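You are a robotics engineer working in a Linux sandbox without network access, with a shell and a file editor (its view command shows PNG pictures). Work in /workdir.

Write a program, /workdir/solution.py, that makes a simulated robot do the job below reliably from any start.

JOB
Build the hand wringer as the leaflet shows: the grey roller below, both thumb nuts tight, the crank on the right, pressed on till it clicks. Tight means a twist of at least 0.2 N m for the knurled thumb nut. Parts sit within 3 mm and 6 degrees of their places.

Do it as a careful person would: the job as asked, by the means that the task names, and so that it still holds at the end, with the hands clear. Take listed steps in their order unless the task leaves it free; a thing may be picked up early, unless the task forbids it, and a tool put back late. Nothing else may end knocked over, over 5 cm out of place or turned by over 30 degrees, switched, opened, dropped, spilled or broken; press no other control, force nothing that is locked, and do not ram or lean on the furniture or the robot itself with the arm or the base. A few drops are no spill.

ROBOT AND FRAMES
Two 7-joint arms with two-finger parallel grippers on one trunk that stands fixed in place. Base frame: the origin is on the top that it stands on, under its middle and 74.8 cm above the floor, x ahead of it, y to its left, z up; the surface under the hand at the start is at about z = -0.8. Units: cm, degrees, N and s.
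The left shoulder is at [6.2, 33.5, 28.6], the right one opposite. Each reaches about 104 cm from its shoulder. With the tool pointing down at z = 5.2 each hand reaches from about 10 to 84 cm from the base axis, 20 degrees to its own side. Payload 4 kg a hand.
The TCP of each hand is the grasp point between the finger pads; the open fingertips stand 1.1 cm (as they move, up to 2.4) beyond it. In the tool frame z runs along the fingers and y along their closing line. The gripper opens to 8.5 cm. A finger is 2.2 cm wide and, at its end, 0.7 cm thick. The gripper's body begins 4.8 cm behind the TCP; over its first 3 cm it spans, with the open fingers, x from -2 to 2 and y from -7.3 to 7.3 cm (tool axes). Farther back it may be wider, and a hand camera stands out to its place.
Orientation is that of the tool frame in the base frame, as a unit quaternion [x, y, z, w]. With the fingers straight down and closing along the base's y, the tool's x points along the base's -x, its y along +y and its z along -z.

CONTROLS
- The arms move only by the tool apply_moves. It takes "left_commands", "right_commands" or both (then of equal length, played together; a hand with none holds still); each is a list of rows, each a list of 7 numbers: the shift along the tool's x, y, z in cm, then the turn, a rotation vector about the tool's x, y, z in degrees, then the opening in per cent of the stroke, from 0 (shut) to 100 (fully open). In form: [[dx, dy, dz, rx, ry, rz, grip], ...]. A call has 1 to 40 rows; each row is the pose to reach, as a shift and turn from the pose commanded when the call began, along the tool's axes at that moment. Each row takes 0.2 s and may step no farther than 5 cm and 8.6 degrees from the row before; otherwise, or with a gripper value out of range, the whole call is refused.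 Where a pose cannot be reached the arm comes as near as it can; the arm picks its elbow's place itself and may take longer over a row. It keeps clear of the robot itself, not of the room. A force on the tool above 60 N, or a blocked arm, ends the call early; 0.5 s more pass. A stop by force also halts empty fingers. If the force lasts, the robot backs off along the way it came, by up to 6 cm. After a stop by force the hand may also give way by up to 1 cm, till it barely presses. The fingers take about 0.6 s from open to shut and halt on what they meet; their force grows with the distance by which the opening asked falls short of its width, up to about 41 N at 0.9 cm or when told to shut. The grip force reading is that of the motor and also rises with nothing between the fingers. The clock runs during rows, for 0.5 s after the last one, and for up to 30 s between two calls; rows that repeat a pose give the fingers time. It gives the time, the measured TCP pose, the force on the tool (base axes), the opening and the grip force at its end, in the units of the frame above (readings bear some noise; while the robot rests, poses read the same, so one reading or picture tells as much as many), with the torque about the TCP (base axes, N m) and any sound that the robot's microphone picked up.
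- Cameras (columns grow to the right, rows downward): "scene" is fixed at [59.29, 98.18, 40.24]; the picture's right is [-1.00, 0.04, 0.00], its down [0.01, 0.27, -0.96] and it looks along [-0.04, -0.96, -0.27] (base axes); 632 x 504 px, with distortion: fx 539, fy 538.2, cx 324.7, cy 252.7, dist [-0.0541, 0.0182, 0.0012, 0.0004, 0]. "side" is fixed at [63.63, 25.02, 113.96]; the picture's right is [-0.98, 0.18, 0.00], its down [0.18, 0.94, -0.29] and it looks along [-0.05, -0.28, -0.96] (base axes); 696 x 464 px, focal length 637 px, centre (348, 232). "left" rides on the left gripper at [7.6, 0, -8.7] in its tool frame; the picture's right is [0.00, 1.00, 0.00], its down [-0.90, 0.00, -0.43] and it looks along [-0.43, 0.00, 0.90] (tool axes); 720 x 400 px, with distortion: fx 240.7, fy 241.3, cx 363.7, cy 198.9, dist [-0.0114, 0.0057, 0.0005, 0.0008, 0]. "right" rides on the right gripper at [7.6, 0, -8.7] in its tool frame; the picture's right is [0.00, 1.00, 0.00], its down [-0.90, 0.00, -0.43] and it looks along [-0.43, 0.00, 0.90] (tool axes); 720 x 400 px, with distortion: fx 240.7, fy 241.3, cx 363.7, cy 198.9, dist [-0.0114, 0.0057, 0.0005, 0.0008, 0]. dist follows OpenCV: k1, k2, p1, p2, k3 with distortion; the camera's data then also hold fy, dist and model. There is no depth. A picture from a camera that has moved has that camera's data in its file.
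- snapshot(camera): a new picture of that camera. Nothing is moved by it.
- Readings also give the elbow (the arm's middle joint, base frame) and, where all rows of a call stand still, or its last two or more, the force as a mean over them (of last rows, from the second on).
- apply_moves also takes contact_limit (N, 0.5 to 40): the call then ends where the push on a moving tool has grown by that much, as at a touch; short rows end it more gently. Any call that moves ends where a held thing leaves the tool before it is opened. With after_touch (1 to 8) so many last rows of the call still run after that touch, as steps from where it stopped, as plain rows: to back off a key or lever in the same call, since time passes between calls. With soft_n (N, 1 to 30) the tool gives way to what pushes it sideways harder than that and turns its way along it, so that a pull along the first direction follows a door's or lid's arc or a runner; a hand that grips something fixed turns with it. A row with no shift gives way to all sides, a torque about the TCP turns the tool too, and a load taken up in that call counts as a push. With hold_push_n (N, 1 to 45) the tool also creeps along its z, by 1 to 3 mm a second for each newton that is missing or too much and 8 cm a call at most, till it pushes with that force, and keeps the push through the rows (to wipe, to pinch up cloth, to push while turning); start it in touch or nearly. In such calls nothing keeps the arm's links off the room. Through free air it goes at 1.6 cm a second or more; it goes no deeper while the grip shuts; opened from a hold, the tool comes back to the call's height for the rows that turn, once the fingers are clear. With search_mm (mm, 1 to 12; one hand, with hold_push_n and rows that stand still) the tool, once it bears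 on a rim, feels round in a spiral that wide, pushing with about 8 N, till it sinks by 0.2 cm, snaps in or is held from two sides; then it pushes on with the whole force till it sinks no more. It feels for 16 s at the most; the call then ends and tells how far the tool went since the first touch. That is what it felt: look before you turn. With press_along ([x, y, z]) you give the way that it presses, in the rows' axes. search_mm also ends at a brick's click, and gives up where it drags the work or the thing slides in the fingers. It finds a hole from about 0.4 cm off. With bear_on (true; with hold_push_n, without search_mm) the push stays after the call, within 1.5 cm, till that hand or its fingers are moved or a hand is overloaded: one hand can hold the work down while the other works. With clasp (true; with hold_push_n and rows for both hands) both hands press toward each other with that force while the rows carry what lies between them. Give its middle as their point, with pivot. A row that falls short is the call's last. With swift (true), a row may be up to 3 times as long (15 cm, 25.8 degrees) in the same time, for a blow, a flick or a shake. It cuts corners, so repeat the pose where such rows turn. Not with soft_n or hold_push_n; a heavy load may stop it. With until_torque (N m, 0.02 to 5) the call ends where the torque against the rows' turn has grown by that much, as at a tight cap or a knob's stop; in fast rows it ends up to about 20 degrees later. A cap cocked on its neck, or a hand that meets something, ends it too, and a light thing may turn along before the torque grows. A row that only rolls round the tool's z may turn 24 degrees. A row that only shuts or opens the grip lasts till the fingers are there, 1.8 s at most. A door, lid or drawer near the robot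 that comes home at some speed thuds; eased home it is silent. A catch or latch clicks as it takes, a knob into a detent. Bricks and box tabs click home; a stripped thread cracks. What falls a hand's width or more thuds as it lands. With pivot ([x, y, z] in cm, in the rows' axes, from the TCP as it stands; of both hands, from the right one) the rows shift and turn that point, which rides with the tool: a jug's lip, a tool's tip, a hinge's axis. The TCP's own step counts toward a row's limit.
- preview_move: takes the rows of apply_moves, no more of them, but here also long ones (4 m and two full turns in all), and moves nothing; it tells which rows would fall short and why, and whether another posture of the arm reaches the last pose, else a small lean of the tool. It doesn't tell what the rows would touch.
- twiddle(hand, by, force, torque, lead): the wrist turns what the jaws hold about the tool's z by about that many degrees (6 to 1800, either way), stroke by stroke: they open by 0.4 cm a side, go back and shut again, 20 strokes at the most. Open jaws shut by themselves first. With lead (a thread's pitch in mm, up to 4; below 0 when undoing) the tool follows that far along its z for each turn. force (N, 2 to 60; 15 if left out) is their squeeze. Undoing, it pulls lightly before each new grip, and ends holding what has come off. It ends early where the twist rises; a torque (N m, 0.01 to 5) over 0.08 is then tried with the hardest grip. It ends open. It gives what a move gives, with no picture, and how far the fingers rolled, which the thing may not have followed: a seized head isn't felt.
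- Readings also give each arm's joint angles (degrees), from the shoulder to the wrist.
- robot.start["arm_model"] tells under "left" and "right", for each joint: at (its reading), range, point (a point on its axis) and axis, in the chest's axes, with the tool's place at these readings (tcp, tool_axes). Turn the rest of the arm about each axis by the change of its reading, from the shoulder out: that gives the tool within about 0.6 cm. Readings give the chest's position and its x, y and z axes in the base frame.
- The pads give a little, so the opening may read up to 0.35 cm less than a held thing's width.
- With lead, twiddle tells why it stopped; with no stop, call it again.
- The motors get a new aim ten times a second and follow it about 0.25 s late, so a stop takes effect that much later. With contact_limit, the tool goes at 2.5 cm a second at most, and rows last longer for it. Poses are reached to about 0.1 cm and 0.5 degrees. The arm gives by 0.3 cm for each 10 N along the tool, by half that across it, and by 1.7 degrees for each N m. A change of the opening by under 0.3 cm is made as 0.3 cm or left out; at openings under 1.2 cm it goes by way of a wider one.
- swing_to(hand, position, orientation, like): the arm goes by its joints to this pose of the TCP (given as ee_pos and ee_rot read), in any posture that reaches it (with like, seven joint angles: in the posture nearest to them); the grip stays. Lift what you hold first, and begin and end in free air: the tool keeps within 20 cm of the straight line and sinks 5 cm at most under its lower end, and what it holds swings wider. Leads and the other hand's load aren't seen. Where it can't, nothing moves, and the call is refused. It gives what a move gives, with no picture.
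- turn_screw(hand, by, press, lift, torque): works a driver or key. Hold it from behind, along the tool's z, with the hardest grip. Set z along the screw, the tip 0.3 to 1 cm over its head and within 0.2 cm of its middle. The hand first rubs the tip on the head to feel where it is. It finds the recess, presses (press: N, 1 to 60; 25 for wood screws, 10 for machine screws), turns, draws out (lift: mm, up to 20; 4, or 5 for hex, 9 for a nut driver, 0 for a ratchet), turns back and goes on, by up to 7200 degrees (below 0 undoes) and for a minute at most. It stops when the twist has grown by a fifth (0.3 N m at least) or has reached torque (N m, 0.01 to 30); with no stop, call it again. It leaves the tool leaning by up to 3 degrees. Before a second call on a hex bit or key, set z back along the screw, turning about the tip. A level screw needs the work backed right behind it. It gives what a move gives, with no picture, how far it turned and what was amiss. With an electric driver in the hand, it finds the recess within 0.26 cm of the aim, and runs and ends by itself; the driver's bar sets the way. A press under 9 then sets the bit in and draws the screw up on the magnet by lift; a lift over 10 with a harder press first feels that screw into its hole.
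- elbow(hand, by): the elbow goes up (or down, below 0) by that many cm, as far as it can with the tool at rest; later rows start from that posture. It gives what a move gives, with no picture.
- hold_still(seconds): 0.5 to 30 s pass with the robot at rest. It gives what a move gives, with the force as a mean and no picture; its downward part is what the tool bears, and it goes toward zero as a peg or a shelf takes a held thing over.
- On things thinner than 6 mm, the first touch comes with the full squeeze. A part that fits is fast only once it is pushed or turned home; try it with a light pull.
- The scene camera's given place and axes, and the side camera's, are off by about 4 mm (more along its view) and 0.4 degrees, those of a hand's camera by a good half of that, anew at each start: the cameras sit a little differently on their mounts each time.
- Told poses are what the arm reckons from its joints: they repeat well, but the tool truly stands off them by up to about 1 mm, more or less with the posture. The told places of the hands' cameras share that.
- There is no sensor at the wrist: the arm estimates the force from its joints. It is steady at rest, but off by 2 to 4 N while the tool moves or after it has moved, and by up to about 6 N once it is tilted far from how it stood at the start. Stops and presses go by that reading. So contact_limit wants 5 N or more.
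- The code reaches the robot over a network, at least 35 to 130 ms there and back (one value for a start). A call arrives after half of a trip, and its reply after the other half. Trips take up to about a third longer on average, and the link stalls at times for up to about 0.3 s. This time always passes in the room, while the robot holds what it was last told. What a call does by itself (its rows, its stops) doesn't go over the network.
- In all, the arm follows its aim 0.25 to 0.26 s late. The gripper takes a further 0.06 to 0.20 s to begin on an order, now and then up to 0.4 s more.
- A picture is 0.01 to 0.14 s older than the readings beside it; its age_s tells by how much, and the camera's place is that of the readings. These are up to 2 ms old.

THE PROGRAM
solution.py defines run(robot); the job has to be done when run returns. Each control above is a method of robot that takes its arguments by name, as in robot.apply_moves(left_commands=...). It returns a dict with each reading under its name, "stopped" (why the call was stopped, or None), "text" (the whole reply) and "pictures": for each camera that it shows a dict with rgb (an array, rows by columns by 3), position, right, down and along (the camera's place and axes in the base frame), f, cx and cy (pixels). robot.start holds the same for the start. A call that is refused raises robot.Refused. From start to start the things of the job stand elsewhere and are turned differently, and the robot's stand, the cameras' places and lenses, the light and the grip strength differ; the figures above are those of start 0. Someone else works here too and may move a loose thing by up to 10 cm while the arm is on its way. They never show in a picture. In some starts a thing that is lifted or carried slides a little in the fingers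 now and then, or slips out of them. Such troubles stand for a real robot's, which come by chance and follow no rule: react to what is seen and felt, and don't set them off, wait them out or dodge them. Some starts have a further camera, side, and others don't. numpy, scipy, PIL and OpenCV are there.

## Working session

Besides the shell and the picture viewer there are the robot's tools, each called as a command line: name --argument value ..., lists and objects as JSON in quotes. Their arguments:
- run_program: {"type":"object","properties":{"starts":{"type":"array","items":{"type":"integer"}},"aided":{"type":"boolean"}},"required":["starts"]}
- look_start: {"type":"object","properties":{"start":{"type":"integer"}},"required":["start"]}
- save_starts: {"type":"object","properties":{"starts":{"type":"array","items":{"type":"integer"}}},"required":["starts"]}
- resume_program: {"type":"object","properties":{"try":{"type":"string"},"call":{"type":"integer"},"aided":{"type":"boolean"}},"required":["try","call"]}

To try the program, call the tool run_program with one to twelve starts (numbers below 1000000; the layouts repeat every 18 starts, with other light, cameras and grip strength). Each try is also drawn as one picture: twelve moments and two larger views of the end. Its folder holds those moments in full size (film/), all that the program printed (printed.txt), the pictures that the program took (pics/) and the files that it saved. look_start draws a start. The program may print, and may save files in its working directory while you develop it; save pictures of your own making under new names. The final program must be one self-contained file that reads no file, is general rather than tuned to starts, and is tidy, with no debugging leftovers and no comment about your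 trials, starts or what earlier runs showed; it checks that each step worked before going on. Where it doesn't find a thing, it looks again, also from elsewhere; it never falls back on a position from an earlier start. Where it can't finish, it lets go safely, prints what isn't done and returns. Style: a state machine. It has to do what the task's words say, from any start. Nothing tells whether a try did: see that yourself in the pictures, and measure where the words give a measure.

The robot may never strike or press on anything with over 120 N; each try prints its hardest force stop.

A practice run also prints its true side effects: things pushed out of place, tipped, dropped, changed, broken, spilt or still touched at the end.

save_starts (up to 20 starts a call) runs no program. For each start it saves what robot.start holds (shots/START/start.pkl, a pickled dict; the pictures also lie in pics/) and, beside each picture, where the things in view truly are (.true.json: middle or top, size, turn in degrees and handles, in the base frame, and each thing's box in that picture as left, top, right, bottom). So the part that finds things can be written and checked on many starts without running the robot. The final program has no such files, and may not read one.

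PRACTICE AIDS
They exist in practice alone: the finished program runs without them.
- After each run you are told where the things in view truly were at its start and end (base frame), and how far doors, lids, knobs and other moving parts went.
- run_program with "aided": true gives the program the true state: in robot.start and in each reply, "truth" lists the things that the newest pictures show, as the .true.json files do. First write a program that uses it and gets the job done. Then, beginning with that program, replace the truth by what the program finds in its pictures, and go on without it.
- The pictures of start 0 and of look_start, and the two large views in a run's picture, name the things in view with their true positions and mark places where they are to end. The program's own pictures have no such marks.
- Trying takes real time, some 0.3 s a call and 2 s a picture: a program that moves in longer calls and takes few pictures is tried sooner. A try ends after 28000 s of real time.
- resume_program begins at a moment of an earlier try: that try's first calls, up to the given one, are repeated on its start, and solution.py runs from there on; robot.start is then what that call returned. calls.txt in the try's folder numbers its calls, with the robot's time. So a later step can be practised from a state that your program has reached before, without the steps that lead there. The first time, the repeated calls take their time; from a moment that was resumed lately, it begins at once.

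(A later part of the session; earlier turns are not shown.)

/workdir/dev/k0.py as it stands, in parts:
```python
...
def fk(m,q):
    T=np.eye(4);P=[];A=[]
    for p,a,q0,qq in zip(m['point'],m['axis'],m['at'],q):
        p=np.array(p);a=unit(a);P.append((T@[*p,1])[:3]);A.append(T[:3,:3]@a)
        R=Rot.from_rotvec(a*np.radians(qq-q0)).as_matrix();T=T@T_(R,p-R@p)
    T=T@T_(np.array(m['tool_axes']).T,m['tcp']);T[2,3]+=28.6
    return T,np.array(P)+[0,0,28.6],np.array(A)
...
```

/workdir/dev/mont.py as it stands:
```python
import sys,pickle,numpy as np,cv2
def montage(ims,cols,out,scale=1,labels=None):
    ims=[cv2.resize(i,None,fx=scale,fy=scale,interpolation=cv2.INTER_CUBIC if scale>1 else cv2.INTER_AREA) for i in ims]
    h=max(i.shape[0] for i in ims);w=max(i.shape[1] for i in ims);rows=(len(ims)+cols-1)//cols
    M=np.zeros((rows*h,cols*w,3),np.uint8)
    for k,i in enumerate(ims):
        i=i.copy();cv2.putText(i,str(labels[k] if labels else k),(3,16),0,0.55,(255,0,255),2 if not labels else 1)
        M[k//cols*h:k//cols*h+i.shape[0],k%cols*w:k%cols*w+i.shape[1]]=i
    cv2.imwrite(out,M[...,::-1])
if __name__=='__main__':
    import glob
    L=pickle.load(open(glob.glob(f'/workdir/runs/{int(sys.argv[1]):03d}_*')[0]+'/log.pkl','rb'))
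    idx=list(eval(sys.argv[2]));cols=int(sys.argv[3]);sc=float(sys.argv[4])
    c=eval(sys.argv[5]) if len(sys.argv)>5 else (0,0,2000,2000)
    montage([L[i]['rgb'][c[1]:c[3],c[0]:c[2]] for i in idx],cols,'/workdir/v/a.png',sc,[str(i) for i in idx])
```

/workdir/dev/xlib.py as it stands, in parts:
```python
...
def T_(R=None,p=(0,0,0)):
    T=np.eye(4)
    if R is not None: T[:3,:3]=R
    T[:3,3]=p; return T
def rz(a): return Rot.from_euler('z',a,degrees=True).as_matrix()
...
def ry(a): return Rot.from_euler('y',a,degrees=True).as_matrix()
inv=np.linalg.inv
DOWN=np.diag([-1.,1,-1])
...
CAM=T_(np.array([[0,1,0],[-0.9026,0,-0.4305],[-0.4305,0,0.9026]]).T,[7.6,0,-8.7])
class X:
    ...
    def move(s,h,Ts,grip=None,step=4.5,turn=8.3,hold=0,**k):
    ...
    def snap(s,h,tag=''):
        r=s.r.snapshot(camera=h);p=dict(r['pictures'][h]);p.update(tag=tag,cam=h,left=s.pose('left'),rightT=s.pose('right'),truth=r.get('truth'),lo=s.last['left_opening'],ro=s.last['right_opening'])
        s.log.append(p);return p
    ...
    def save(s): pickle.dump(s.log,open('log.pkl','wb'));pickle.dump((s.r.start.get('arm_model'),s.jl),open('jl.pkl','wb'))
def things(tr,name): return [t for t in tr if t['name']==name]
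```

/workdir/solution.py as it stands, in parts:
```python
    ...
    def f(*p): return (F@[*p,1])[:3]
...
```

View /workdir/v/a.png

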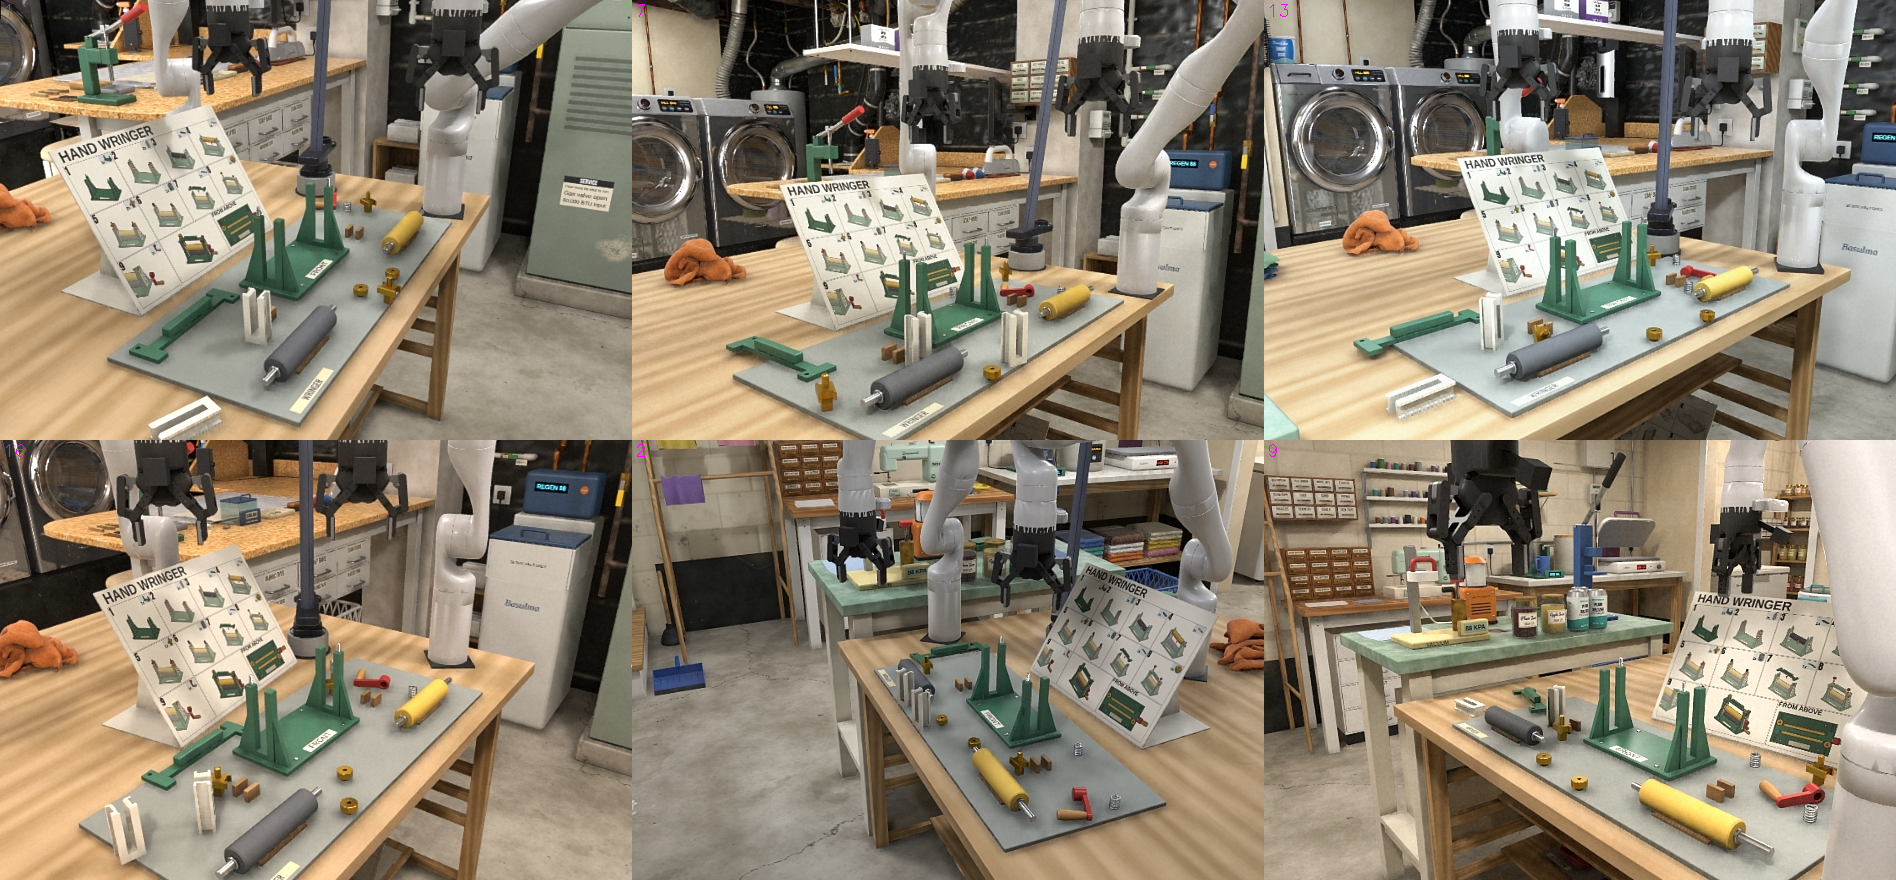

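```bash
cd /workdir; mkdir -p src; cat > src/00_head.py <<'E'
"""Builds the hand wringer with two arms.

Lengths are in cm, angles in degrees, forces in N. A pose is a 4 x 4 matrix. The wringer frame's own
axes are: x to the right (seen from FRONT), y to the back, z up from the board.
"""
import itertools

import cv2
import numpy as np
from scipy import ndimage
from scipy.spatial import ConvexHull
from scipy.spatial.transform import Rotation

HANDS = ("left", "right")


class Setback(Exception):
    """A step did not work; the state machine looks again and tries anew."""


# ---------------------------------------------------------------- geometry

def pose(rotation=None, position=(0, 0, 0)):
    matrix = np.eye(4)
    if rotation is not None:
        matrix[:3, :3] = rotation
    matrix[:3, 3] = position
    return matrix


def shift(x=0.0, y=0.0, z=0.0):
    return pose(None, (x, y, z))


def turn(axis, degrees):
    i, j = {"x": (1, 2), "y": (2, 0), "z": (0, 1)}[axis]
    c, s = np.cos(np.radians(degrees)), np.sin(np.radians(degrees))
    matrix = np.eye(4)
    matrix[i, i], matrix[i, j], matrix[j, i], matrix[j, j] = c, -s, s, c
    return matrix


def nudge(step):
    """The pose made of a shift and a rotation vector in radians."""
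    return pose(cv2.Rodrigues(np.array(step[3:], float))[0], step[:3])


def inverse(matrix):
    return np.linalg.inv(matrix)


def carry(matrix, points):
    return np.asarray(points, float) @ matrix[:3, :3].T + matrix[:3, 3]


def unit(vectors):
    vectors = np.asarray(vectors, float)
    return vectors / np.maximum(np.linalg.norm(vectors, axis=-1, keepdims=True), 1e-12)


def rotation_vector(matrix):
    return Rotation.from_matrix(matrix[..., :3, :3]).as_rotvec()


def apart(a, b):
    """Distance and angle between two poses."""
    cosine = (np.trace(a[:3, :3].T @ b[:3, :3]) - 1) / 2
    return np.linalg.norm(a[:3, 3] - b[:3, 3]), np.degrees(np.arccos(np.clip(cosine, -1, 1)))


def lean(matrix):
    """Angle between a pose's z axis and the vertical."""
    return np.degrees(np.arccos(np.clip(matrix[2, 2], -1, 1)))


def line(start, ends, step=4.5, swivel=8.0):
    """Poses along straight lines from start through each of ends."""
    poses = []
    for end in ends:
        distance, angle = apart(start, end)
        count = int(max(1, np.ceil(distance / step), np.ceil(angle / swivel)))
        spin = rotation_vector(inverse(start) @ end)
        for share in np.arange(1, count + 1) / count:
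            between = start @ nudge([0, 0, 0, *(spin * share)])
            between[:3, 3] = start[:3, 3] + share * (end[:3, 3] - start[:3, 3])
            poses.append(between)
        start = end
    return poses

E
cat > src/10_kin.py <<'E'

# ---------------------------------------------------------------- arm and gripper models

FULL_OPENING = 8.5


def fingertip(opening):
    """How far the fingertips stand beyond the TCP; they swing on parallel links."""
    return np.sqrt(5.75 ** 2 - (3.7 - (FULL_OPENING - opening) / 2) ** 2) - 3.3


def hand_spheres(opening):
    """Spheres (x, y, z, radius) in the tool frame that cover fingers, palm, camera and wrist."""
    half, tip = opening / 2, fingertip(opening)
    crank = np.radians(39 - 46 * opening / FULL_OPENING)
    knuckle = np.array([3.06 + 3.17 * np.cos(crank), -8.4 + 3.17 * np.sin(crank)])
    heel = np.array([half + 2.4, tip - 5.2])
    quarter = [(x, half + radius, tip - back, radius) for x in (0.25, 0.75)
               for back, radius in ((0.33, 0.36), (0.9, 0.38), (1.5, 0.42), (2.2, 0.48), (3.0, 0.55))]
    quarter += [(0.8, half + 1.0, tip - 4.5, 1.0), (1.1, half / 2 + 1.0, tip - 6.8, 0.9), (1.8, 2.0, -8.6, 2.2)]
    quarter += [(0.6, *(heel + share * (knuckle - heel)), 0.95) for share in (0, 0.33, 0.67, 1)]
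    spheres = [(sx * x, sy * y, z, r) for x, y, z, r in quarter for sx in (-1, 1) for sy in (-1, 1)]
    spheres += [(x, y, z, 1.9) for x, z in ((7.2, -10.4), (9.1, -9.5)) for y in (-1.0, 1.0)]
    spheres += [(0, 0, z, 4.7) for z in (-13, -17, -22, -27)]
    spheres += [(6.0, 0, -16.0, 4.3), (-4.5, 0, -11.5, 3.0), (0, 0, -31, 6.0)]
    return np.array(spheres)


class Kinematics:
    """One seven-joint arm: shoulder, elbow and wrist, with the joints' axes along z and y by turns."""

    def __init__(self, model, chest):
        self.limits = np.array(model["range"], float)
        self.points, self.axes = np.zeros((7, 3)), np.zeros((7, 3))
        moved = chest
        for i, (point, axis, at) in enumerate(zip(model["point"], model["axis"], model["at"])):
            self.points[i], self.axes[i] = carry(moved, point), moved[:3, :3] @ unit(axis)
            back = nudge([0, 0, 0, *(unit(axis) * np.radians(-at))])
            moved = moved @ shift(*point) @ back @ inverse(shift(*point))
        self.home = moved @ pose(Rotation.from_matrix(np.array(model["tool_axes"]).T).as_matrix(), model["tcp"])
        self.skews = np.cross(np.eye(3), self.axes[:, None, :])
        self.signs = np.sign(self.axes.sum(axis=1))
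        self.shoulder = np.array([*self.points[0, :2], self.points[1, 2]])
        self.upper, self.fore, self.hand = np.diff([*self.points[[1, 3, 5], 2], self.home[2, 3]])

    def forward(self, joints):
        """Tool poses, and the joints' points and axes, for rows of joint angles."""
        angles = np.radians(np.atleast_2d(joints))[:, :, None, None]
        links = np.zeros((len(angles), 7, 4, 4))
        links[..., :3, :3] = np.eye(3) + np.sin(angles) * self.skews + (1 - np.cos(angles)) * (self.skews @ self.skews)
        links[..., :3, 3] = self.points - (links[..., :3, :3] @ self.points[..., None])[..., 0]
        links[..., 3, 3] = 1
        for i in range(1, 7):
            links[:, i] = links[:, i - 1] @ links[:, i]
        points = (links[..., :3, :3] @ self.points[..., None])[..., 0] + links[..., :3, 3]
        return links[:, 6] @ self.home, points, (links[..., :3, :3] @ self.axes[..., None])[..., 0]

    def slack(self, joints):
        """Degrees left to the nearest joint end; a nearly straight elbow counts as an end."""
        room = np.minimum(joints - self.limits[:, 0], self.limits[:, 1] - joints).min(axis=-1)
        return np.minimum(room, (joints[..., 3] - 12) / 1.5)

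    def postures(self, tools, swivels=(0, -25, 25, -50, 50)):
        """Near-exact joint angles (tool, posture, joint) and each posture's awkwardness."""
        tools = np.reshape(tools, (-1, 4, 4))
        reach = tools[:, :3, 3] - self.hand * tools[:, :3, 2] - self.shoulder
        length = np.minimum(np.linalg.norm(reach, axis=1), self.upper + self.fore - 1e-3)[:, None, None]
        along = unit(reach)[:, None]
        side = unit(np.cross([0, 0, 1], along))
        swivel = np.radians(swivels)[None, :, None]
        out = np.cos(swivel) * np.cross(along, side) + np.sin(swivel) * side
        cosine = np.clip((length ** 2 + self.upper ** 2 - self.fore ** 2) / (2 * length * self.upper), -1, 1)
        upper = cosine * along + np.sqrt(1 - cosine ** 2) * out
        fore = unit(length * along - self.upper * upper)
        hinge = np.cross(out, along)
        bend = np.arccos(np.clip((upper * fore).sum(-1, keepdims=True), -1, 1))
        upper_axes, fore_axes = (np.stack([np.cross(hinge, z), hinge, z], axis=-1) for z in (upper, fore))
        wrist_axes = np.swapaxes(fore_axes, -1, -2) @ (tools[:, :3, :3] @ self.home[:3, :3].T)[:, None]
        found, awkward = [], []
        for shoulder_way, wrist_way in itertools.product((1, -1), repeat=2):
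            found.append(np.concatenate([self._zyz(upper_axes, shoulder_way), bend,
                                         self._zyz(wrist_axes, wrist_way)], axis=-1))
            rolled = np.degrees(np.abs(found[-1][..., [2, 4]]))
            awkward.append(np.abs(swivels) / 25 + np.maximum(rolled - 90, 0).sum(-1) / 20)
        return np.degrees(np.concatenate(found, axis=1)) * self.signs, np.concatenate(awkward, axis=1)

    @staticmethod
    def _zyz(axes, way):
        return np.stack([np.arctan2(way * axes[..., 1, 2], way * axes[..., 0, 2]),
                         way * np.arccos(np.clip(axes[..., 2, 2], -1, 1)),
                         np.arctan2(way * axes[..., 2, 1], -way * axes[..., 2, 0])], axis=-1)

    def strain(self, tools):
        """A cost for each tool pose: near 0 where it is easily reached, infinite where it is not."""
        joints, awkward = self.postures(tools)
        slack = self.slack(joints)
        return np.where(slack > 3, awkward + np.maximum(15 - slack, 0) / 4, np.inf).min(axis=1)

    def follow(self, joints, tools):
        """The postures that the arm takes along a row of tool poses, or None where it would fall short."""
        joints, taken = np.array(joints, float), []
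        for tool in tools:
            for _ in range(10):
                (now,), (points,), (axes,) = self.forward(joints)
                twist = tool[:3, :3] @ now[:3, :3].T
                error = np.r_[(tool[:3, 3] - now[:3, 3]) / 100, (twist - twist.T)[[2, 0, 1], [1, 2, 0]] / 2]
                if np.abs(error).max() < 1e-3:
                    break
                jacobian = np.vstack([np.cross(axes, now[:3, 3] - points).T / 100, axes.T])
                step = np.degrees(jacobian.T @ np.linalg.solve(jacobian @ jacobian.T + 1e-5 * np.eye(6), error))
                joints = joints + step * min(1.0, 8 / np.abs(step).max())
            else:
                return None
            taken.append(joints)
        taken = np.array(taken)
        return taken if (self.slack(taken) > min(0.5, self.slack(taken[0]) - 0.1)).all() else None

    def spheres(self, joints, on_tool):
        """Centres (posture, sphere, xyz) and radii of spheres over the links and what rides on the tool."""
        tools, points, _ = self.forward(joints)
        links = [points[:, a] + share * (points[:, b] - points[:, a])
                 for a, b in ((1, 3), (3, 5)) for share in (0.2, 0.4, 0.6, 0.8, 1.0)]
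        centres = on_tool[:, :3] @ np.swapaxes(tools[:, :3, :3], 1, 2) + tools[:, None, :3, 3]
        return np.concatenate([centres, np.stack(links, axis=1)], axis=1), np.r_[on_tool[:, 3], [5.5] * len(links)]


class Obstacles:
    """Boxes, each a pose and half sizes, and spheres that a moving arm has to keep clear of."""

    def __init__(self, boxes, spheres=()):
        self.boxes = [(inverse(place), np.asarray(half, float), 0.0) for place, half in boxes]
        self.boxes += [(shift(-x, -y, -z), np.zeros(3), radius) for x, y, z, radius in spheres]

    def clearance(self, centres, radii, enough=6.0):
        """The least gap, up to enough, for each set of spheres."""
        least = np.full(len(centres), enough)
        middles = centres.mean(axis=1)
        spread = (np.linalg.norm(centres - middles[:, None], axis=-1) + radii).max(axis=1)
        for into, half, rounding in self.boxes:
            near = np.flatnonzero(self._gap(carry(into, middles), half) - rounding - spread < least)
            if len(near):
                gaps = self._gap(carry(into, centres[near].reshape(-1, 3)), half).reshape(len(near), -1)
                least[near] = np.minimum(least[near], (gaps - radii).min(axis=1) - rounding)
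        return least

    def tool_clearance(self, tools, spheres, enough=6.0):
        tools = np.reshape(tools, (-1, 4, 4))
        centres = spheres[:, :3] @ np.swapaxes(tools[:, :3, :3], 1, 2) + tools[:, None, :3, 3]
        return self.clearance(centres, spheres[:, 3], enough)

    @staticmethod
    def _gap(points, half):
        x, y, z = (np.abs(points) - half).T
        outside = np.sqrt(np.maximum(x, 0) ** 2 + np.maximum(y, 0) ** 2 + np.maximum(z, 0) ** 2)
        return outside + np.minimum(np.maximum(np.maximum(x, y), z), 0)

E
cat > dev/core.py <<'E'
import glob
for _f in sorted(glob.glob('/workdir/src/*.py')): exec(compile(open(_f).read(),_f,'exec'))
np.set_printoptions(precision=2,suppress=True,linewidth=170)
E
cat >> dev/xlib.py <<'E'
import core
from core import shift,turn,carry,line
class Y(X):
    """exploration with joint-space travel via a high via point"""
    def __init__(s,robot,am=None):
        super().__init__(robot);am=robot.start.get('arm_model') or pickle.load(open('/workdir/shots/0/start.pkl','rb'))['arm_model']
        s.k={h:core.Kinematics(am[h],shift(0,0,28.6)) for h in am}
    def q(s,h): return np.array(s.last[h+'_joint angles'])
    def goto(s,h,T,grip=None):
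        k=s.k[h];J,a=k.postures(T);J=J[0];c=np.where(k.slack(J)>2,a[0]+np.abs(J-s.q(h)).max(1)/100,np.inf)
        if not np.isfinite(c.min()): print('unreachable',h,T[:3,3]);return False
        q=J[c.argmin()];f=k.follow(q,[T]);q=q if f is None else f[0]
        n=int(np.abs(q-s.q(h)).max()/7)+1
        P=list(k.forward(np.linspace(s.q(h),q,n+1)[1:-1])[0])+[T] if n>1 else [T]
        if k.follow(s.q(h),line(s.pose(h),P)) is None:
            print('swing');s.last=s.r.swing_to(hand=h,position=list(map(float,T[:3,3])),orientation=list(map(float,Rot.from_matrix(T[:3,:3]).as_quat())),like=list(map(float,q)));P=[T]
        s.move(h,P,grip);return True
def at(p,yaw=0,tilt=0): return T_(rz(yaw)@DOWN@ry(tilt),p)
def campose(target,dist,az,el,roll=0):
    d=-np.array([np.cos(np.radians(el))*np.cos(np.radians(az)),np.cos(np.radians(el))*np.sin(np.radians(az)),np.sin(np.radians(el))])
    r=np.array([-np.sin(np.radians(az)),np.cos(np.radians(az)),0]);R=np.array([r,np.cross(d,r),d]).T@rz(roll)
    return T_(R,np.array(target)-d*dist)@inv(CAM)
E
python3 - <<'E'
import sys;sys.path.insert(0,'dev')
from xlib import *
import time
d=pickle.load(open('shots/0/start.pkl','rb'))
for h in('left','right'):
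    k=core.Kinematics(d['arm_model'][h],shift(0,0,28.6))
    T=k.forward(d[h+'_joint angles'])[0][0];print(T[:3,3],d[h+'_ee_pos'])
    J,a=k.postures(T);print(J[0][:3],a[0]);print(np.abs(k.forward(J[0])[0]-T).max((1,2)))
    t=time.time();k.follow(d[h+'_joint angles'],line(T,[shift(10,10,0)@T],0.5));print(time.time()-t)
    # show-poses: holder horizontal-ish pointing to the other arm
    s=1 if h=='left' else -1
    for x in (35,45,55):
      for tilt in (60,90):
        print(h,x,tilt,k.strain([at([x,0,32],-90*s,-tilt)@turn('z',r) for r in range(0,360,45)]))
E
```

```text
[45.24  8.23 35.15] [45.2, 8.23, 35.08]
[[ 32.3   20.87  -0.    72.44   0.05  86.63 147.73]
 [ 61.13  26.13  48.25  72.44 -19.15  89.43 164.24]
 [  3.48  26.13 -48.25  72.44  19.25  89.46 131.21]] [0.   1.   1.   2.   2.   4.5  4.54 4.54 4.65 4.65 4.5  3.09 3.09 2.55 2.55 9.   6.63 6.63 5.21 5.2 ]
[0.1  0.68 0.86 1.19 1.13 0.04 0.71 0.8  1.19 1.06 2.09 1.75 1.98 1.42 1.53 2.02 1.67 1.93 1.34 1.5 ]
0.004673480987548828
left 35 60 [0.   0.   0.   0.   0.   0.73 0.   0.  ]
left 35 90 [1.69 1.49 1.49 1.49 1.49 1.49 1.49 1.49]
left 45 60 [0.   0.   0.   0.   0.   0.95 0.   0.  ]
left 45 90 [0. 0. 0. 0. 0. 0. 0. 0.]
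left 55 60 [0.   0.   0.   0.   0.   0.14 0.   0.  ]
left 55 90 [0.  0.1 0.  0.  0.  0.  0.  0. ]
[ 44.32 -31.44  29.67] [44.36, -31.41, 29.65]
[[   2.52   11.41    0.     95.67    0.24   72.96  177.67]
 [ -45.81   20.74  -66.41   95.67   19.7    76.62  156.33]
 [  50.85   20.74   66.41   95.67  -19.26   76.45 -160.96]] [0.   1.   1.   2.08 2.08 4.49 4.51 4.54 4.76 4.78 4.5  2.18 2.18 2.   2.   8.99 5.69 5.72 4.69 4.7 ]
[0.12 1.25 1.22 1.61 1.6  0.05 1.22 1.2  1.56 1.56 2.48 1.98 1.94 1.53 1.51 2.41 1.92 1.87 1.48 1.45]
0.004308938980102539
right 35 60 [0.   0.   0.   0.73 0.   0.   0.   0.  ]
right 35 90 [1.69 1.49 1.49 1.49 1.49 1.49 1.49 1.49]
right 45 60 [0.   0.   0.   0.95 0.   0.   0.   0.  ]
right 45 90 [0. 0. 0. 0. 0. 0. 0. 0.]
right 55 60 [0.   0.   0.   0.14 0.   0.   0.   0.  ]
right 55 90 [0.  0.  0.  0.  0.  0.  0.  0.1]
```

```bash
cd /workdir; cat > solution.py <<'E'
import sys; sys.path.insert(0,'/workdir/dev')
from xlib import *
def run(robot):
    x=Y(robot);tr=robot.start['truth']
    home={'left':at([45,30,27],90),'right':at([45,-28,27],-90)}
    for h in home: x.goto(h,home[h])
    def show(h,name,i,w,depth,dyaw,off=(0,0),rolls=(0,30,60,90,135,180),ext=2,op=None,dist=7):
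        t=things(tr,name)[i];o='left' if h=='right' else 'right';s=1 if h=='left' else -1
        p=np.array([*t['centre'][:2],t['foot_top_z'][1]-depth+core.fingertip(w)]);p[:2]+=off
        Ts=[at(p,t['yaw']+dyaw+k) for k in(0,180)]
        T=Ts[int(np.argmin([abs(x.k[h].postures(T)[0][0,0,6]) for T in Ts]))]
        g=((op or w+1.6))/8.5*100
        x.goto(h,shift(0,0,20-p[2])@T,g);x.move(h,shift(0,0,3)@T);x.snap(h,name+' hover');x.move(h,T,step=2);x.snap(h,name+' at')
        x.move(h,T,0);x.show(h,name);x.move(h,shift(0,0,24-p[2])@T);x.snap(h,name+' held')
        H=at([52,0,33],-90*s,-90)
        x.goto(h,shift(0,0,0)@H@turn('z',-90*s))
        V=at([52,-s*(ext+4.5),33+dist-8.7],-90*s)
        x.goto(o,shift(0,-s*12,-3)@V,100);x.move(o,V)
        for r in rolls:
            x.move(h,H@turn('z',(r-90)*s));x.snap(o,f'{name} side {r}')
        x.move(h,H)
        V2=at([52,-s*(ext+dist-6.5),33-6.5],90*s,-90)
        x.move(o,shift(0,-s*14,-3)@V);x.goto(o,shift(0,-s*14,0)@V2);x.move(o,V2);x.snap(o,name+' end')
        x.move(o,shift(2.5,0,0)@V2);x.snap(o,name+' end');x.move(o,shift(0,-s*14,0)@V2)
        x.goto(o,home[o]);x.goto(h,shift(0,0,24-p[2])@T);x.move(h,[shift(0,0,1)@T,T]);x.move(h,T,g);x.move(h,shift(0,0,22-p[2])@T)
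        print(name,len(x.log));x.save()
    show('right','bearing liner',0,2.3,1.2,90,ext=5.5,dist=8)
    show('right','pressure block',0,0.8,1.0,90,ext=4.5)
    show('right','knurled thumb nut',0,2.6,0.6,90,ext=2.5,rolls=(0,90))
    x.goto('right',home['right'])
    show('left','wringer spring',0,1.9,0.9,90,ext=3,rolls=(0,45,90))
E
```

```text
(no output)
```

run_program --starts '[17]' --aided true

```text
start 17: the program ran to its end; ended at 244 s after 132 calls; force stops 0; side effects: none; picture: runs/005_start17/film.png
truly, at the start (base frame, cm): bearing liner middle [61.7, -4.5, 4.7], turned -38.0 degrees; pressure block middle [53.4, -16.0, 3.1], turned 24.0 degrees; wringer spring middle [55.5, 27.0, 1.7], turned -33.0 degrees; bearing liner middle [73.6, 9.5, 4.7], turned -71.0 degrees; pressure block middle [59.6, 32.1, 3.1], turned 24.0 degrees; wringer spring middle [48.0, 29.1, 1.7], turned -68.0 degrees; grey roller middle [65.9, -13.8, 2.6], turned -7.0 degrees; yellow roller middle [71.3, 31.9, 2.6], turned -7.0 degrees; top bar middle [36.2, -13.3, 1.5], turned 176.0 degrees; knurled thumb nut middle [67.0, 4.5, 1.4], turned 45.0 degrees; knurled thumb nut middle [76.1, 20.4, 1.4], turned -5.0 degrees; wringer crank middle [55.2, 47.2, 1.7], turned -141.0 degrees; hand wringer leaflet middle [29.3, 24.6, 12.9], turned 76.0 degrees; wringer frame middle [55.3, 11.1, 8.4], turned 83.0 degrees; wringer board middle [59.3, 10.7, 1.2], turned 83.0 degrees
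truly, at the end (base frame, cm): bearing liner middle [61.6, -4.6, 4.7], turned -38.0 degrees; pressure block middle [53.4, -16.1, 3.1], turned 24.0 degrees; wringer spring middle [55.6, 27.0, 1.7], turned -33.0 degrees; bearing liner middle [73.6, 9.5, 4.7], turned -71.0 degrees; pressure block middle [59.6, 32.1, 3.1], turned 24.0 degrees; wringer spring middle [48.0, 29.1, 1.7], turned -68.0 degrees; grey roller middle [65.9, -13.8, 2.6], turned -7.0 degrees; yellow roller middle [71.3, 31.9, 2.6], turned -7.0 degrees; top bar middle [36.2, -13.3, 1.5], turned 176.0 degrees; knurled thumb nut middle [69.0, 6.1, 1.4], turned 45.0 degrees; knurled thumb nut middle [76.1, 20.4, 1.4], turned -5.0 degrees; wringer crank middle [55.2, 47.2, 1.7], turned -142.0 degrees; wringer frame middle [55.3, 11.1, 8.4], turned 83.0 degrees; wringer board middle [59.3, 10.7, 1.2], turned 83.0 degrees; hand wringer leaflet middle [29.3, 24.6, 12.9], turned 76.0 degrees; canning lid middle [28.2, -55.6, 20.8], turned 163.0 degrees
bearing liner 14.4 [61.71, -4.49, 10.08] F [-0.2, -1.2, -0.1] M [0.26, -0.14, 0.24] o 2.27 44.0 {}
bearing liner 11
pressure block 78.7 [53.43, -16.03, 7.06] F [0.1, -1.9, 1.2] M [0.4, 0.02, 0.15] o 0.96 44.2 {}
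pressure block 22
unreachable right [67.   4.5 20. ]
short [-0.04  0.11  0.48] [37.1, 74.7, 30.8, 25.0, -29.7, 83.3, -69.1]
short [-0.09  0.17  0.55] [37.2, 74.5, 30.7, 25.6, -29.7, 82.8, -69.2]
knurled thumb nut 135.4 [67.18, 4.55, 4.65] F [0.2, -2.1, 11.2] M [0.16, 0.03, 0.28] o 0.0 33.1 {}
short [ 0.1  -0.35 -7.9 ] [32.3, 74.1, 35.9, 2.2, -35.5, 103.9, -76.3]
unreachable right [67.   4.5 24. ]
short [0.09 0.06 0.54] [38.6, 75.8, 40.2, 24.4, -38.5, 85.4, -67.9]
short [-0.05  0.27  0.3 ] [39.0, 75.1, 39.9, 26.8, -38.8, 83.2, -67.1]
short [-0.08 -0.26 -7.63] [32.0, 75.5, 41.9, 2.0, -42.0, 103.4, -75.8]
knurled thumb nut 29
wringer spring 197.3 [55.51, 26.98, 4.44] F [-1.7, -2.2, 0.7] M [0.21, -0.36, 0.0] o 1.89 44.9 {}
wringer spring 37
```

```bash
cd /workdir; python3 dev/mont.py 5 "[2,3,4,5,6,7,9,10,13,14,15,16,17,18,20,21,31,32,34,35]" 4 1.25 "(200,40,520,360)"
```

```text
(no output)
```

View /workdir/v/a.png

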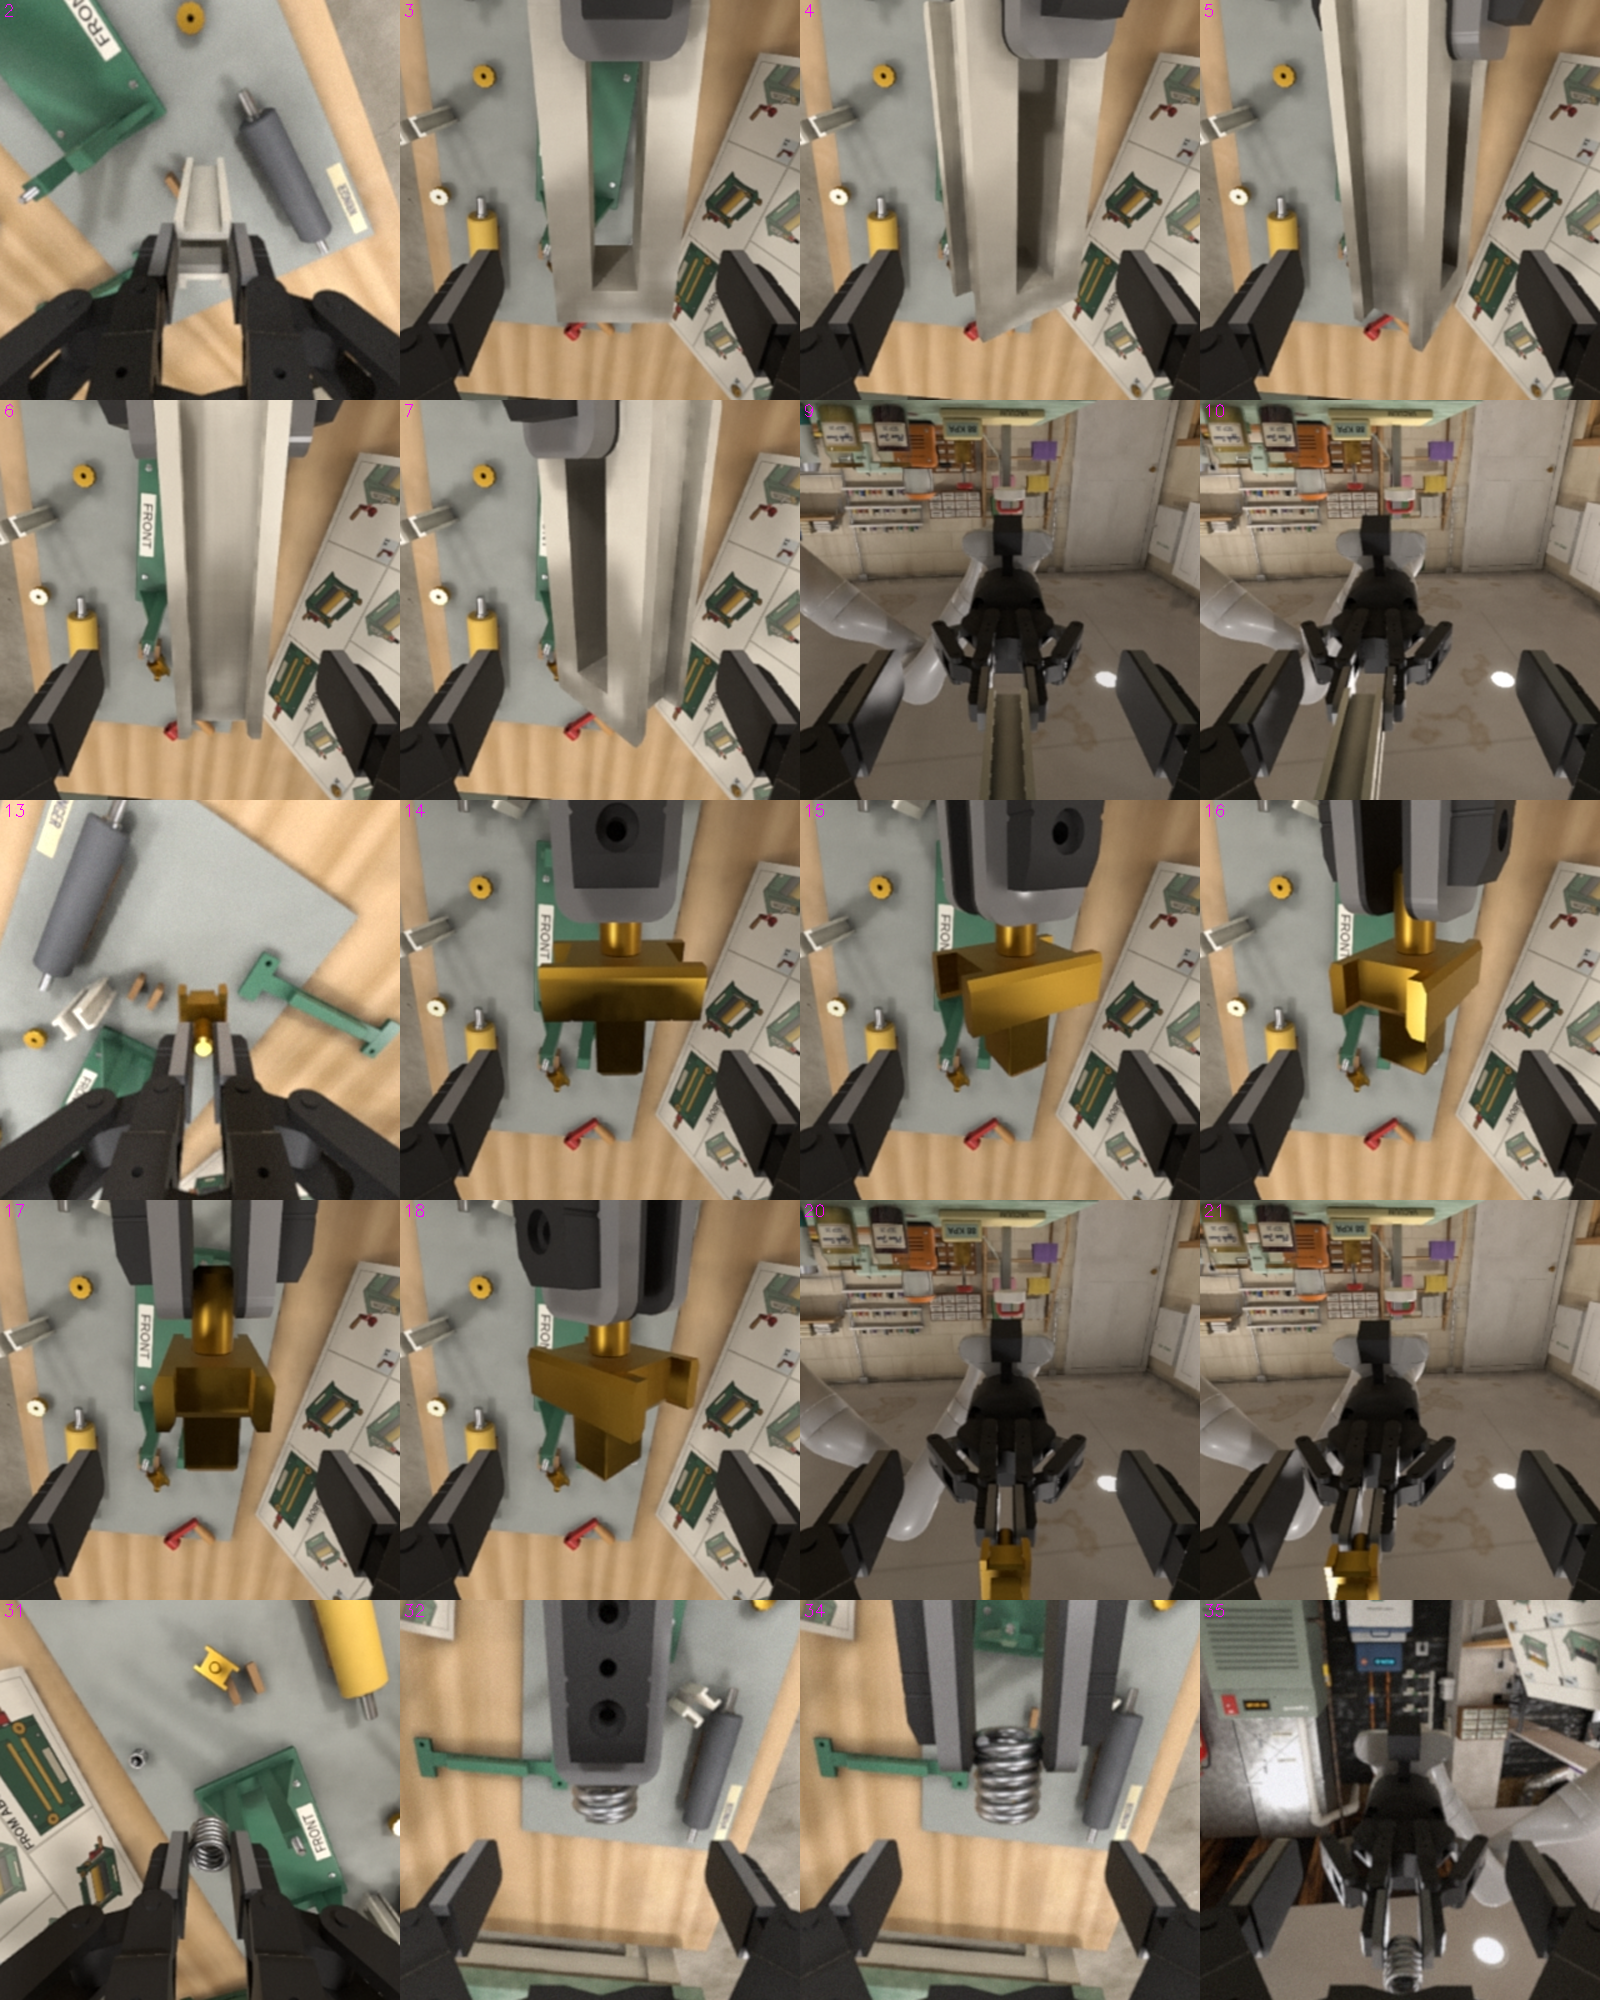

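```bash
cd /workdir; python3 - <<'E'
s=open('solution.py').read()
s=s[:s.index("    show('right','bearing liner'")]
s=s.replace("""        V2=at([52,-s*(ext+dist-6.5),33-6.5],90*s,-90)
        x.move(o,shift(0,-s*14,-3)@V);x.goto(o,shift(0,-s*14,0)@V2);x.move(o,V2);x.snap(o,name+' end')
        x.move(o,shift(2.5,0,0)@V2);x.snap(o,name+' end');x.move(o,shift(0,-s*14,0)@V2)
""","""        if end:
            V2=at([52,-s*(ext+dist-8.7),33-7],90*s,-90)@turn('z',180)
            x.move(o,shift(0,-s*14,-3)@V);x.goto(o,shift(0,-s*14,0)@V2);x.move(o,V2);x.snap(o,name+' end')
            x.move(o,shift(2.5,0,0)@V2);x.snap(o,name+' end');x.move(o,shift(0,-s*14,0)@V2)
        else: x.move(o,shift(0,-s*14,-3)@V)
""").replace("dist=7):","dist=7,end=False):")
s+='''
    show('left','knurled thumb nut',0,2.6,0.6,90,ext=2.5,rolls=(0,90),end=True,dist=6)
    a=np.radians(-141);ex=np.array([np.cos(a),np.sin(a)]);ez=np.array([ex[1],-ex[0]])
    show('left','wringer crank',0,0.7,1.8,0,off=-0.0*ex-2.55*ez,ext=3,rolls=(-30,0,45,90,135,180,210),dist=8.5)
    fr=things(tr,'wringer frame')[0];F=T_(rz(fr['yaw']),[*fr['centre'][:2],fr['foot_top_z'][0]])
    def look(h,p,yaw,tilt,tag,via=22):
        T=F@at(p,yaw,tilt)
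        if not np.isfinite(x.k[h].strain(T)[0]): print('no',p,yaw,tilt);return
        c=x.pose(h);x.move(h,shift(0,0,max(0,via-c[2,3]))@c)
        if x.goto(h,shift(0,0,max(0,via-T[2,3]))@T,100): x.move(h,T);x.snap(h,tag);print(len(x.log)-1,tag)
    look('left',(37,-13.3,2),0,0,'shaft');look('left',(39,-13.3,2),0,0,'shaft',0)
    look('left',(33,-13.3,2.5),180,-35,'shaft end',14);look('left',(33,-13.3,3),180,-55,'shaft end',0);look('left',(33,-13.3,4.5),140,-40,'shaft end',8)
    look('left',(2,0,15.5),180,0,'post');look('left',(6,0,14),180,-20,'post',0);look('left',(6,0,11),180,-50,'post',0)
    look('left',(9,-6.5,16),-90,0,'post',20);look('left',(9,6.5,16),90,0,'post',20)
    look('left',(-2,0,15.5),0,0,'post',20);look('left',(-12,0,14),180,0,'post',20);look('left',(-11,0,12),180,-30,'post',0)
    x.move('left',shift(0,0,10)@x.pose('left'));x.goto('left',home['left'])
    show('right','top bar',0,1.2,0.8,0,ext=4,rolls=(-25,0,25,155,180,205),dist=12.5,op=4) if 0 else 0
    t=things(tr,'top bar')[0];B=T_(rz(t['yaw']),t['centre']);F=B
    look('right',(0,0,2),0,0,'bar',14);look('right',(3,0,3),180,0,'bar',14);look('right',(0,2,3),90,0,'bar',8);look('right',(0,0,3),90,-45,'bar',0)
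    T=B@at((0,0,2.6),0);x.goto('right',shift(0,0,6)@T,50);x.move('right',T);x.move('right',T,0);x.show('right');x.move('right',shift(0,0,25)@T);x.snap('right','bar held')
    H=at([52,0,33],90,-90)@turn('z',90);x.goto('right',H)
    for V in (at([52,9,33],90),at([59,9,33],90),at([59,8,29],90,-45),at([59,5,26],90,-90),at([52,8,26],90,-90)):
        if V[0,3]==52 and V[2,3]==33: x.goto('left',shift(0,10,0)@V)
        x.move('left',V);x.snap('left','bar')
    print(len(x.log));x.save()
'''
open('solution.py','w').write(s)
E
```

```text
(no output)
```

run_program --starts '[17]' --aided true

```text
start 17: the program ran to its end; ended at 219 s after 137 calls; force stops 0; side effects: pb bar is still touched; picture: runs/006_start17/film.png
truly, at the start (base frame, cm): bearing liner middle [61.7, -4.5, 4.7], turned -38.0 degrees; pressure block middle [53.4, -16.0, 3.1], turned 24.0 degrees; wringer spring middle [55.5, 27.0, 1.7], turned -33.0 degrees; bearing liner middle [73.6, 9.5, 4.7], turned -71.0 degrees; pressure block middle [59.6, 32.1, 3.1], turned 24.0 degrees; wringer spring middle [48.0, 29.1, 1.7], turned -68.0 degrees; grey roller middle [65.9, -13.8, 2.6], turned -7.0 degrees; yellow roller middle [71.3, 31.9, 2.6], turned -7.0 degrees; top bar middle [36.2, -13.3, 1.5], turned 176.0 degrees; knurled thumb nut middle [67.0, 4.5, 1.4], turned 45.0 degrees; knurled thumb nut middle [76.1, 20.4, 1.4], turned -5.0 degrees; wringer crank middle [55.2, 47.2, 1.7], turned -141.0 degrees; hand wringer leaflet middle [29.3, 24.6, 12.9], turned 76.0 degrees; wringer frame middle [55.3, 11.1, 8.4], turned 83.0 degrees; wringer board middle [59.3, 10.7, 1.2], turned 83.0 degrees
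truly, at the end (base frame, cm): bearing liner middle [61.7, -4.5, 4.7], turned -38.0 degrees; pressure block middle [53.5, -16.0, 3.1], turned 24.0 degrees; wringer spring middle [55.5, 27.0, 1.7], turned -33.0 degrees; bearing liner middle [73.6, 9.6, 4.7], turned -71.0 degrees; pressure block middle [59.6, 32.2, 3.1], turned 24.0 degrees; wringer spring middle [48.0, 29.1, 1.7], turned -68.0 degrees; grey roller middle [65.9, -13.8, 2.6], turned -7.0 degrees; yellow roller middle [71.3, 31.9, 2.6], turned -7.0 degrees; top bar middle [50.9, 2.7, 32.4], turned -15.0 degrees; knurled thumb nut middle [67.0, 4.4, 1.4], turned 46.0 degrees; knurled thumb nut middle [76.1, 20.4, 1.4], turned -5.0 degrees; wringer crank middle [55.1, 47.2, 1.7], turned -141.0 degrees; wringer frame middle [54.9, 13.1, 8.4], turned 77.0 degrees; wringer board middle [59.3, 10.7, 1.2], turned 83.0 degrees; hand wringer leaflet middle [29.3, 24.6, 12.9], turned 76.0 degrees
knurled thumb nut 15.0 [67.03, 4.52, 4.06] F [-1.1, 1.0, 0.2] M [-0.23, -0.24, -0.05] o 2.59 44.0 {}
knurled thumb nut 7
wringer crank 66.5 [56.83, 45.29, 3.97] F [-1.5, -0.8, 1.2] M [0.11, -0.26, -0.04] o 0.8 43.9 {}
wringer crank 17
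17 shaft
18 shaft
no (33, -13.3, 2.5) 180 -35
no (33, -13.3, 3) 180 -55
no (33, -13.3, 4.5) 140 -40
19 post
20 post
short [2.   0.17 0.21] [-4.1, 47.5, 3.9, 89.7, -54.0, 69.4, -41.6]
short [2.01 0.26 0.4 ] [-5.0, 48.7, 3.9, 88.6, -54.3, 71.7, -41.5]
21 post
short [-4.21 -0.96 -0.33] [-7.5, 48.0, 4.3, 83.9, -52.6, 78.1, -48.0]
22 post
23 post
24 post
25 post
short [ 0.58  0.11 -0.14] [22.4, 42.6, 4.2, 86.8, -42.1, 51.9, -75.5]
short [0.45 0.14 0.01] [22.4, 42.5, 4.4, 86.9, -41.9, 52.0, -75.8]
26 post
short [-1.08 -0.25  0.2 ] [22.5, 35.5, 6.8, 80.2, -37.5, 64.3, -83.4]
27 bar
28 bar
29 bar
30 bar
 199.7 [36.2, -13.37, 4.15] F [0.2, -0.4, 1.0] M [0.01, 0.2, 0.2] o 1.6 44.0 {}
short [1.44 0.26 0.97] [44.4, 60.1, 33.2, 20.3, 5.8, 117.2, 68.5]
short [5.48 0.29 1.42] [45.4, 61.5, 40.0, 19.0, 1.1, 118.3, 70.2]
short [2.94 6.52 2.46] [48.1, 62.4, 44.5, 21.6, 0.4, 117.8, 71.4]
37
```

```bash
cd /workdir; python3 -c "
import sys;sys.path.insert(0,'dev')
from mont import *
L=pickle.load(open('runs/006_start17/log.pkl','rb'))
idx=[2,4,5,7,9,10,11,12,13,14,15,16,17,18,19,20,23,24,25,31]
montage([L[i]['rgb'][20:320,180:560] for i in idx],4,'v/a.png',1.15,idx)
idx=[27,30,32,33,34,36]
montage([L[i]['rgb'][:330] for i in idx],2,'v/b.png',1,idx)"
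```

```text
(no output)
```

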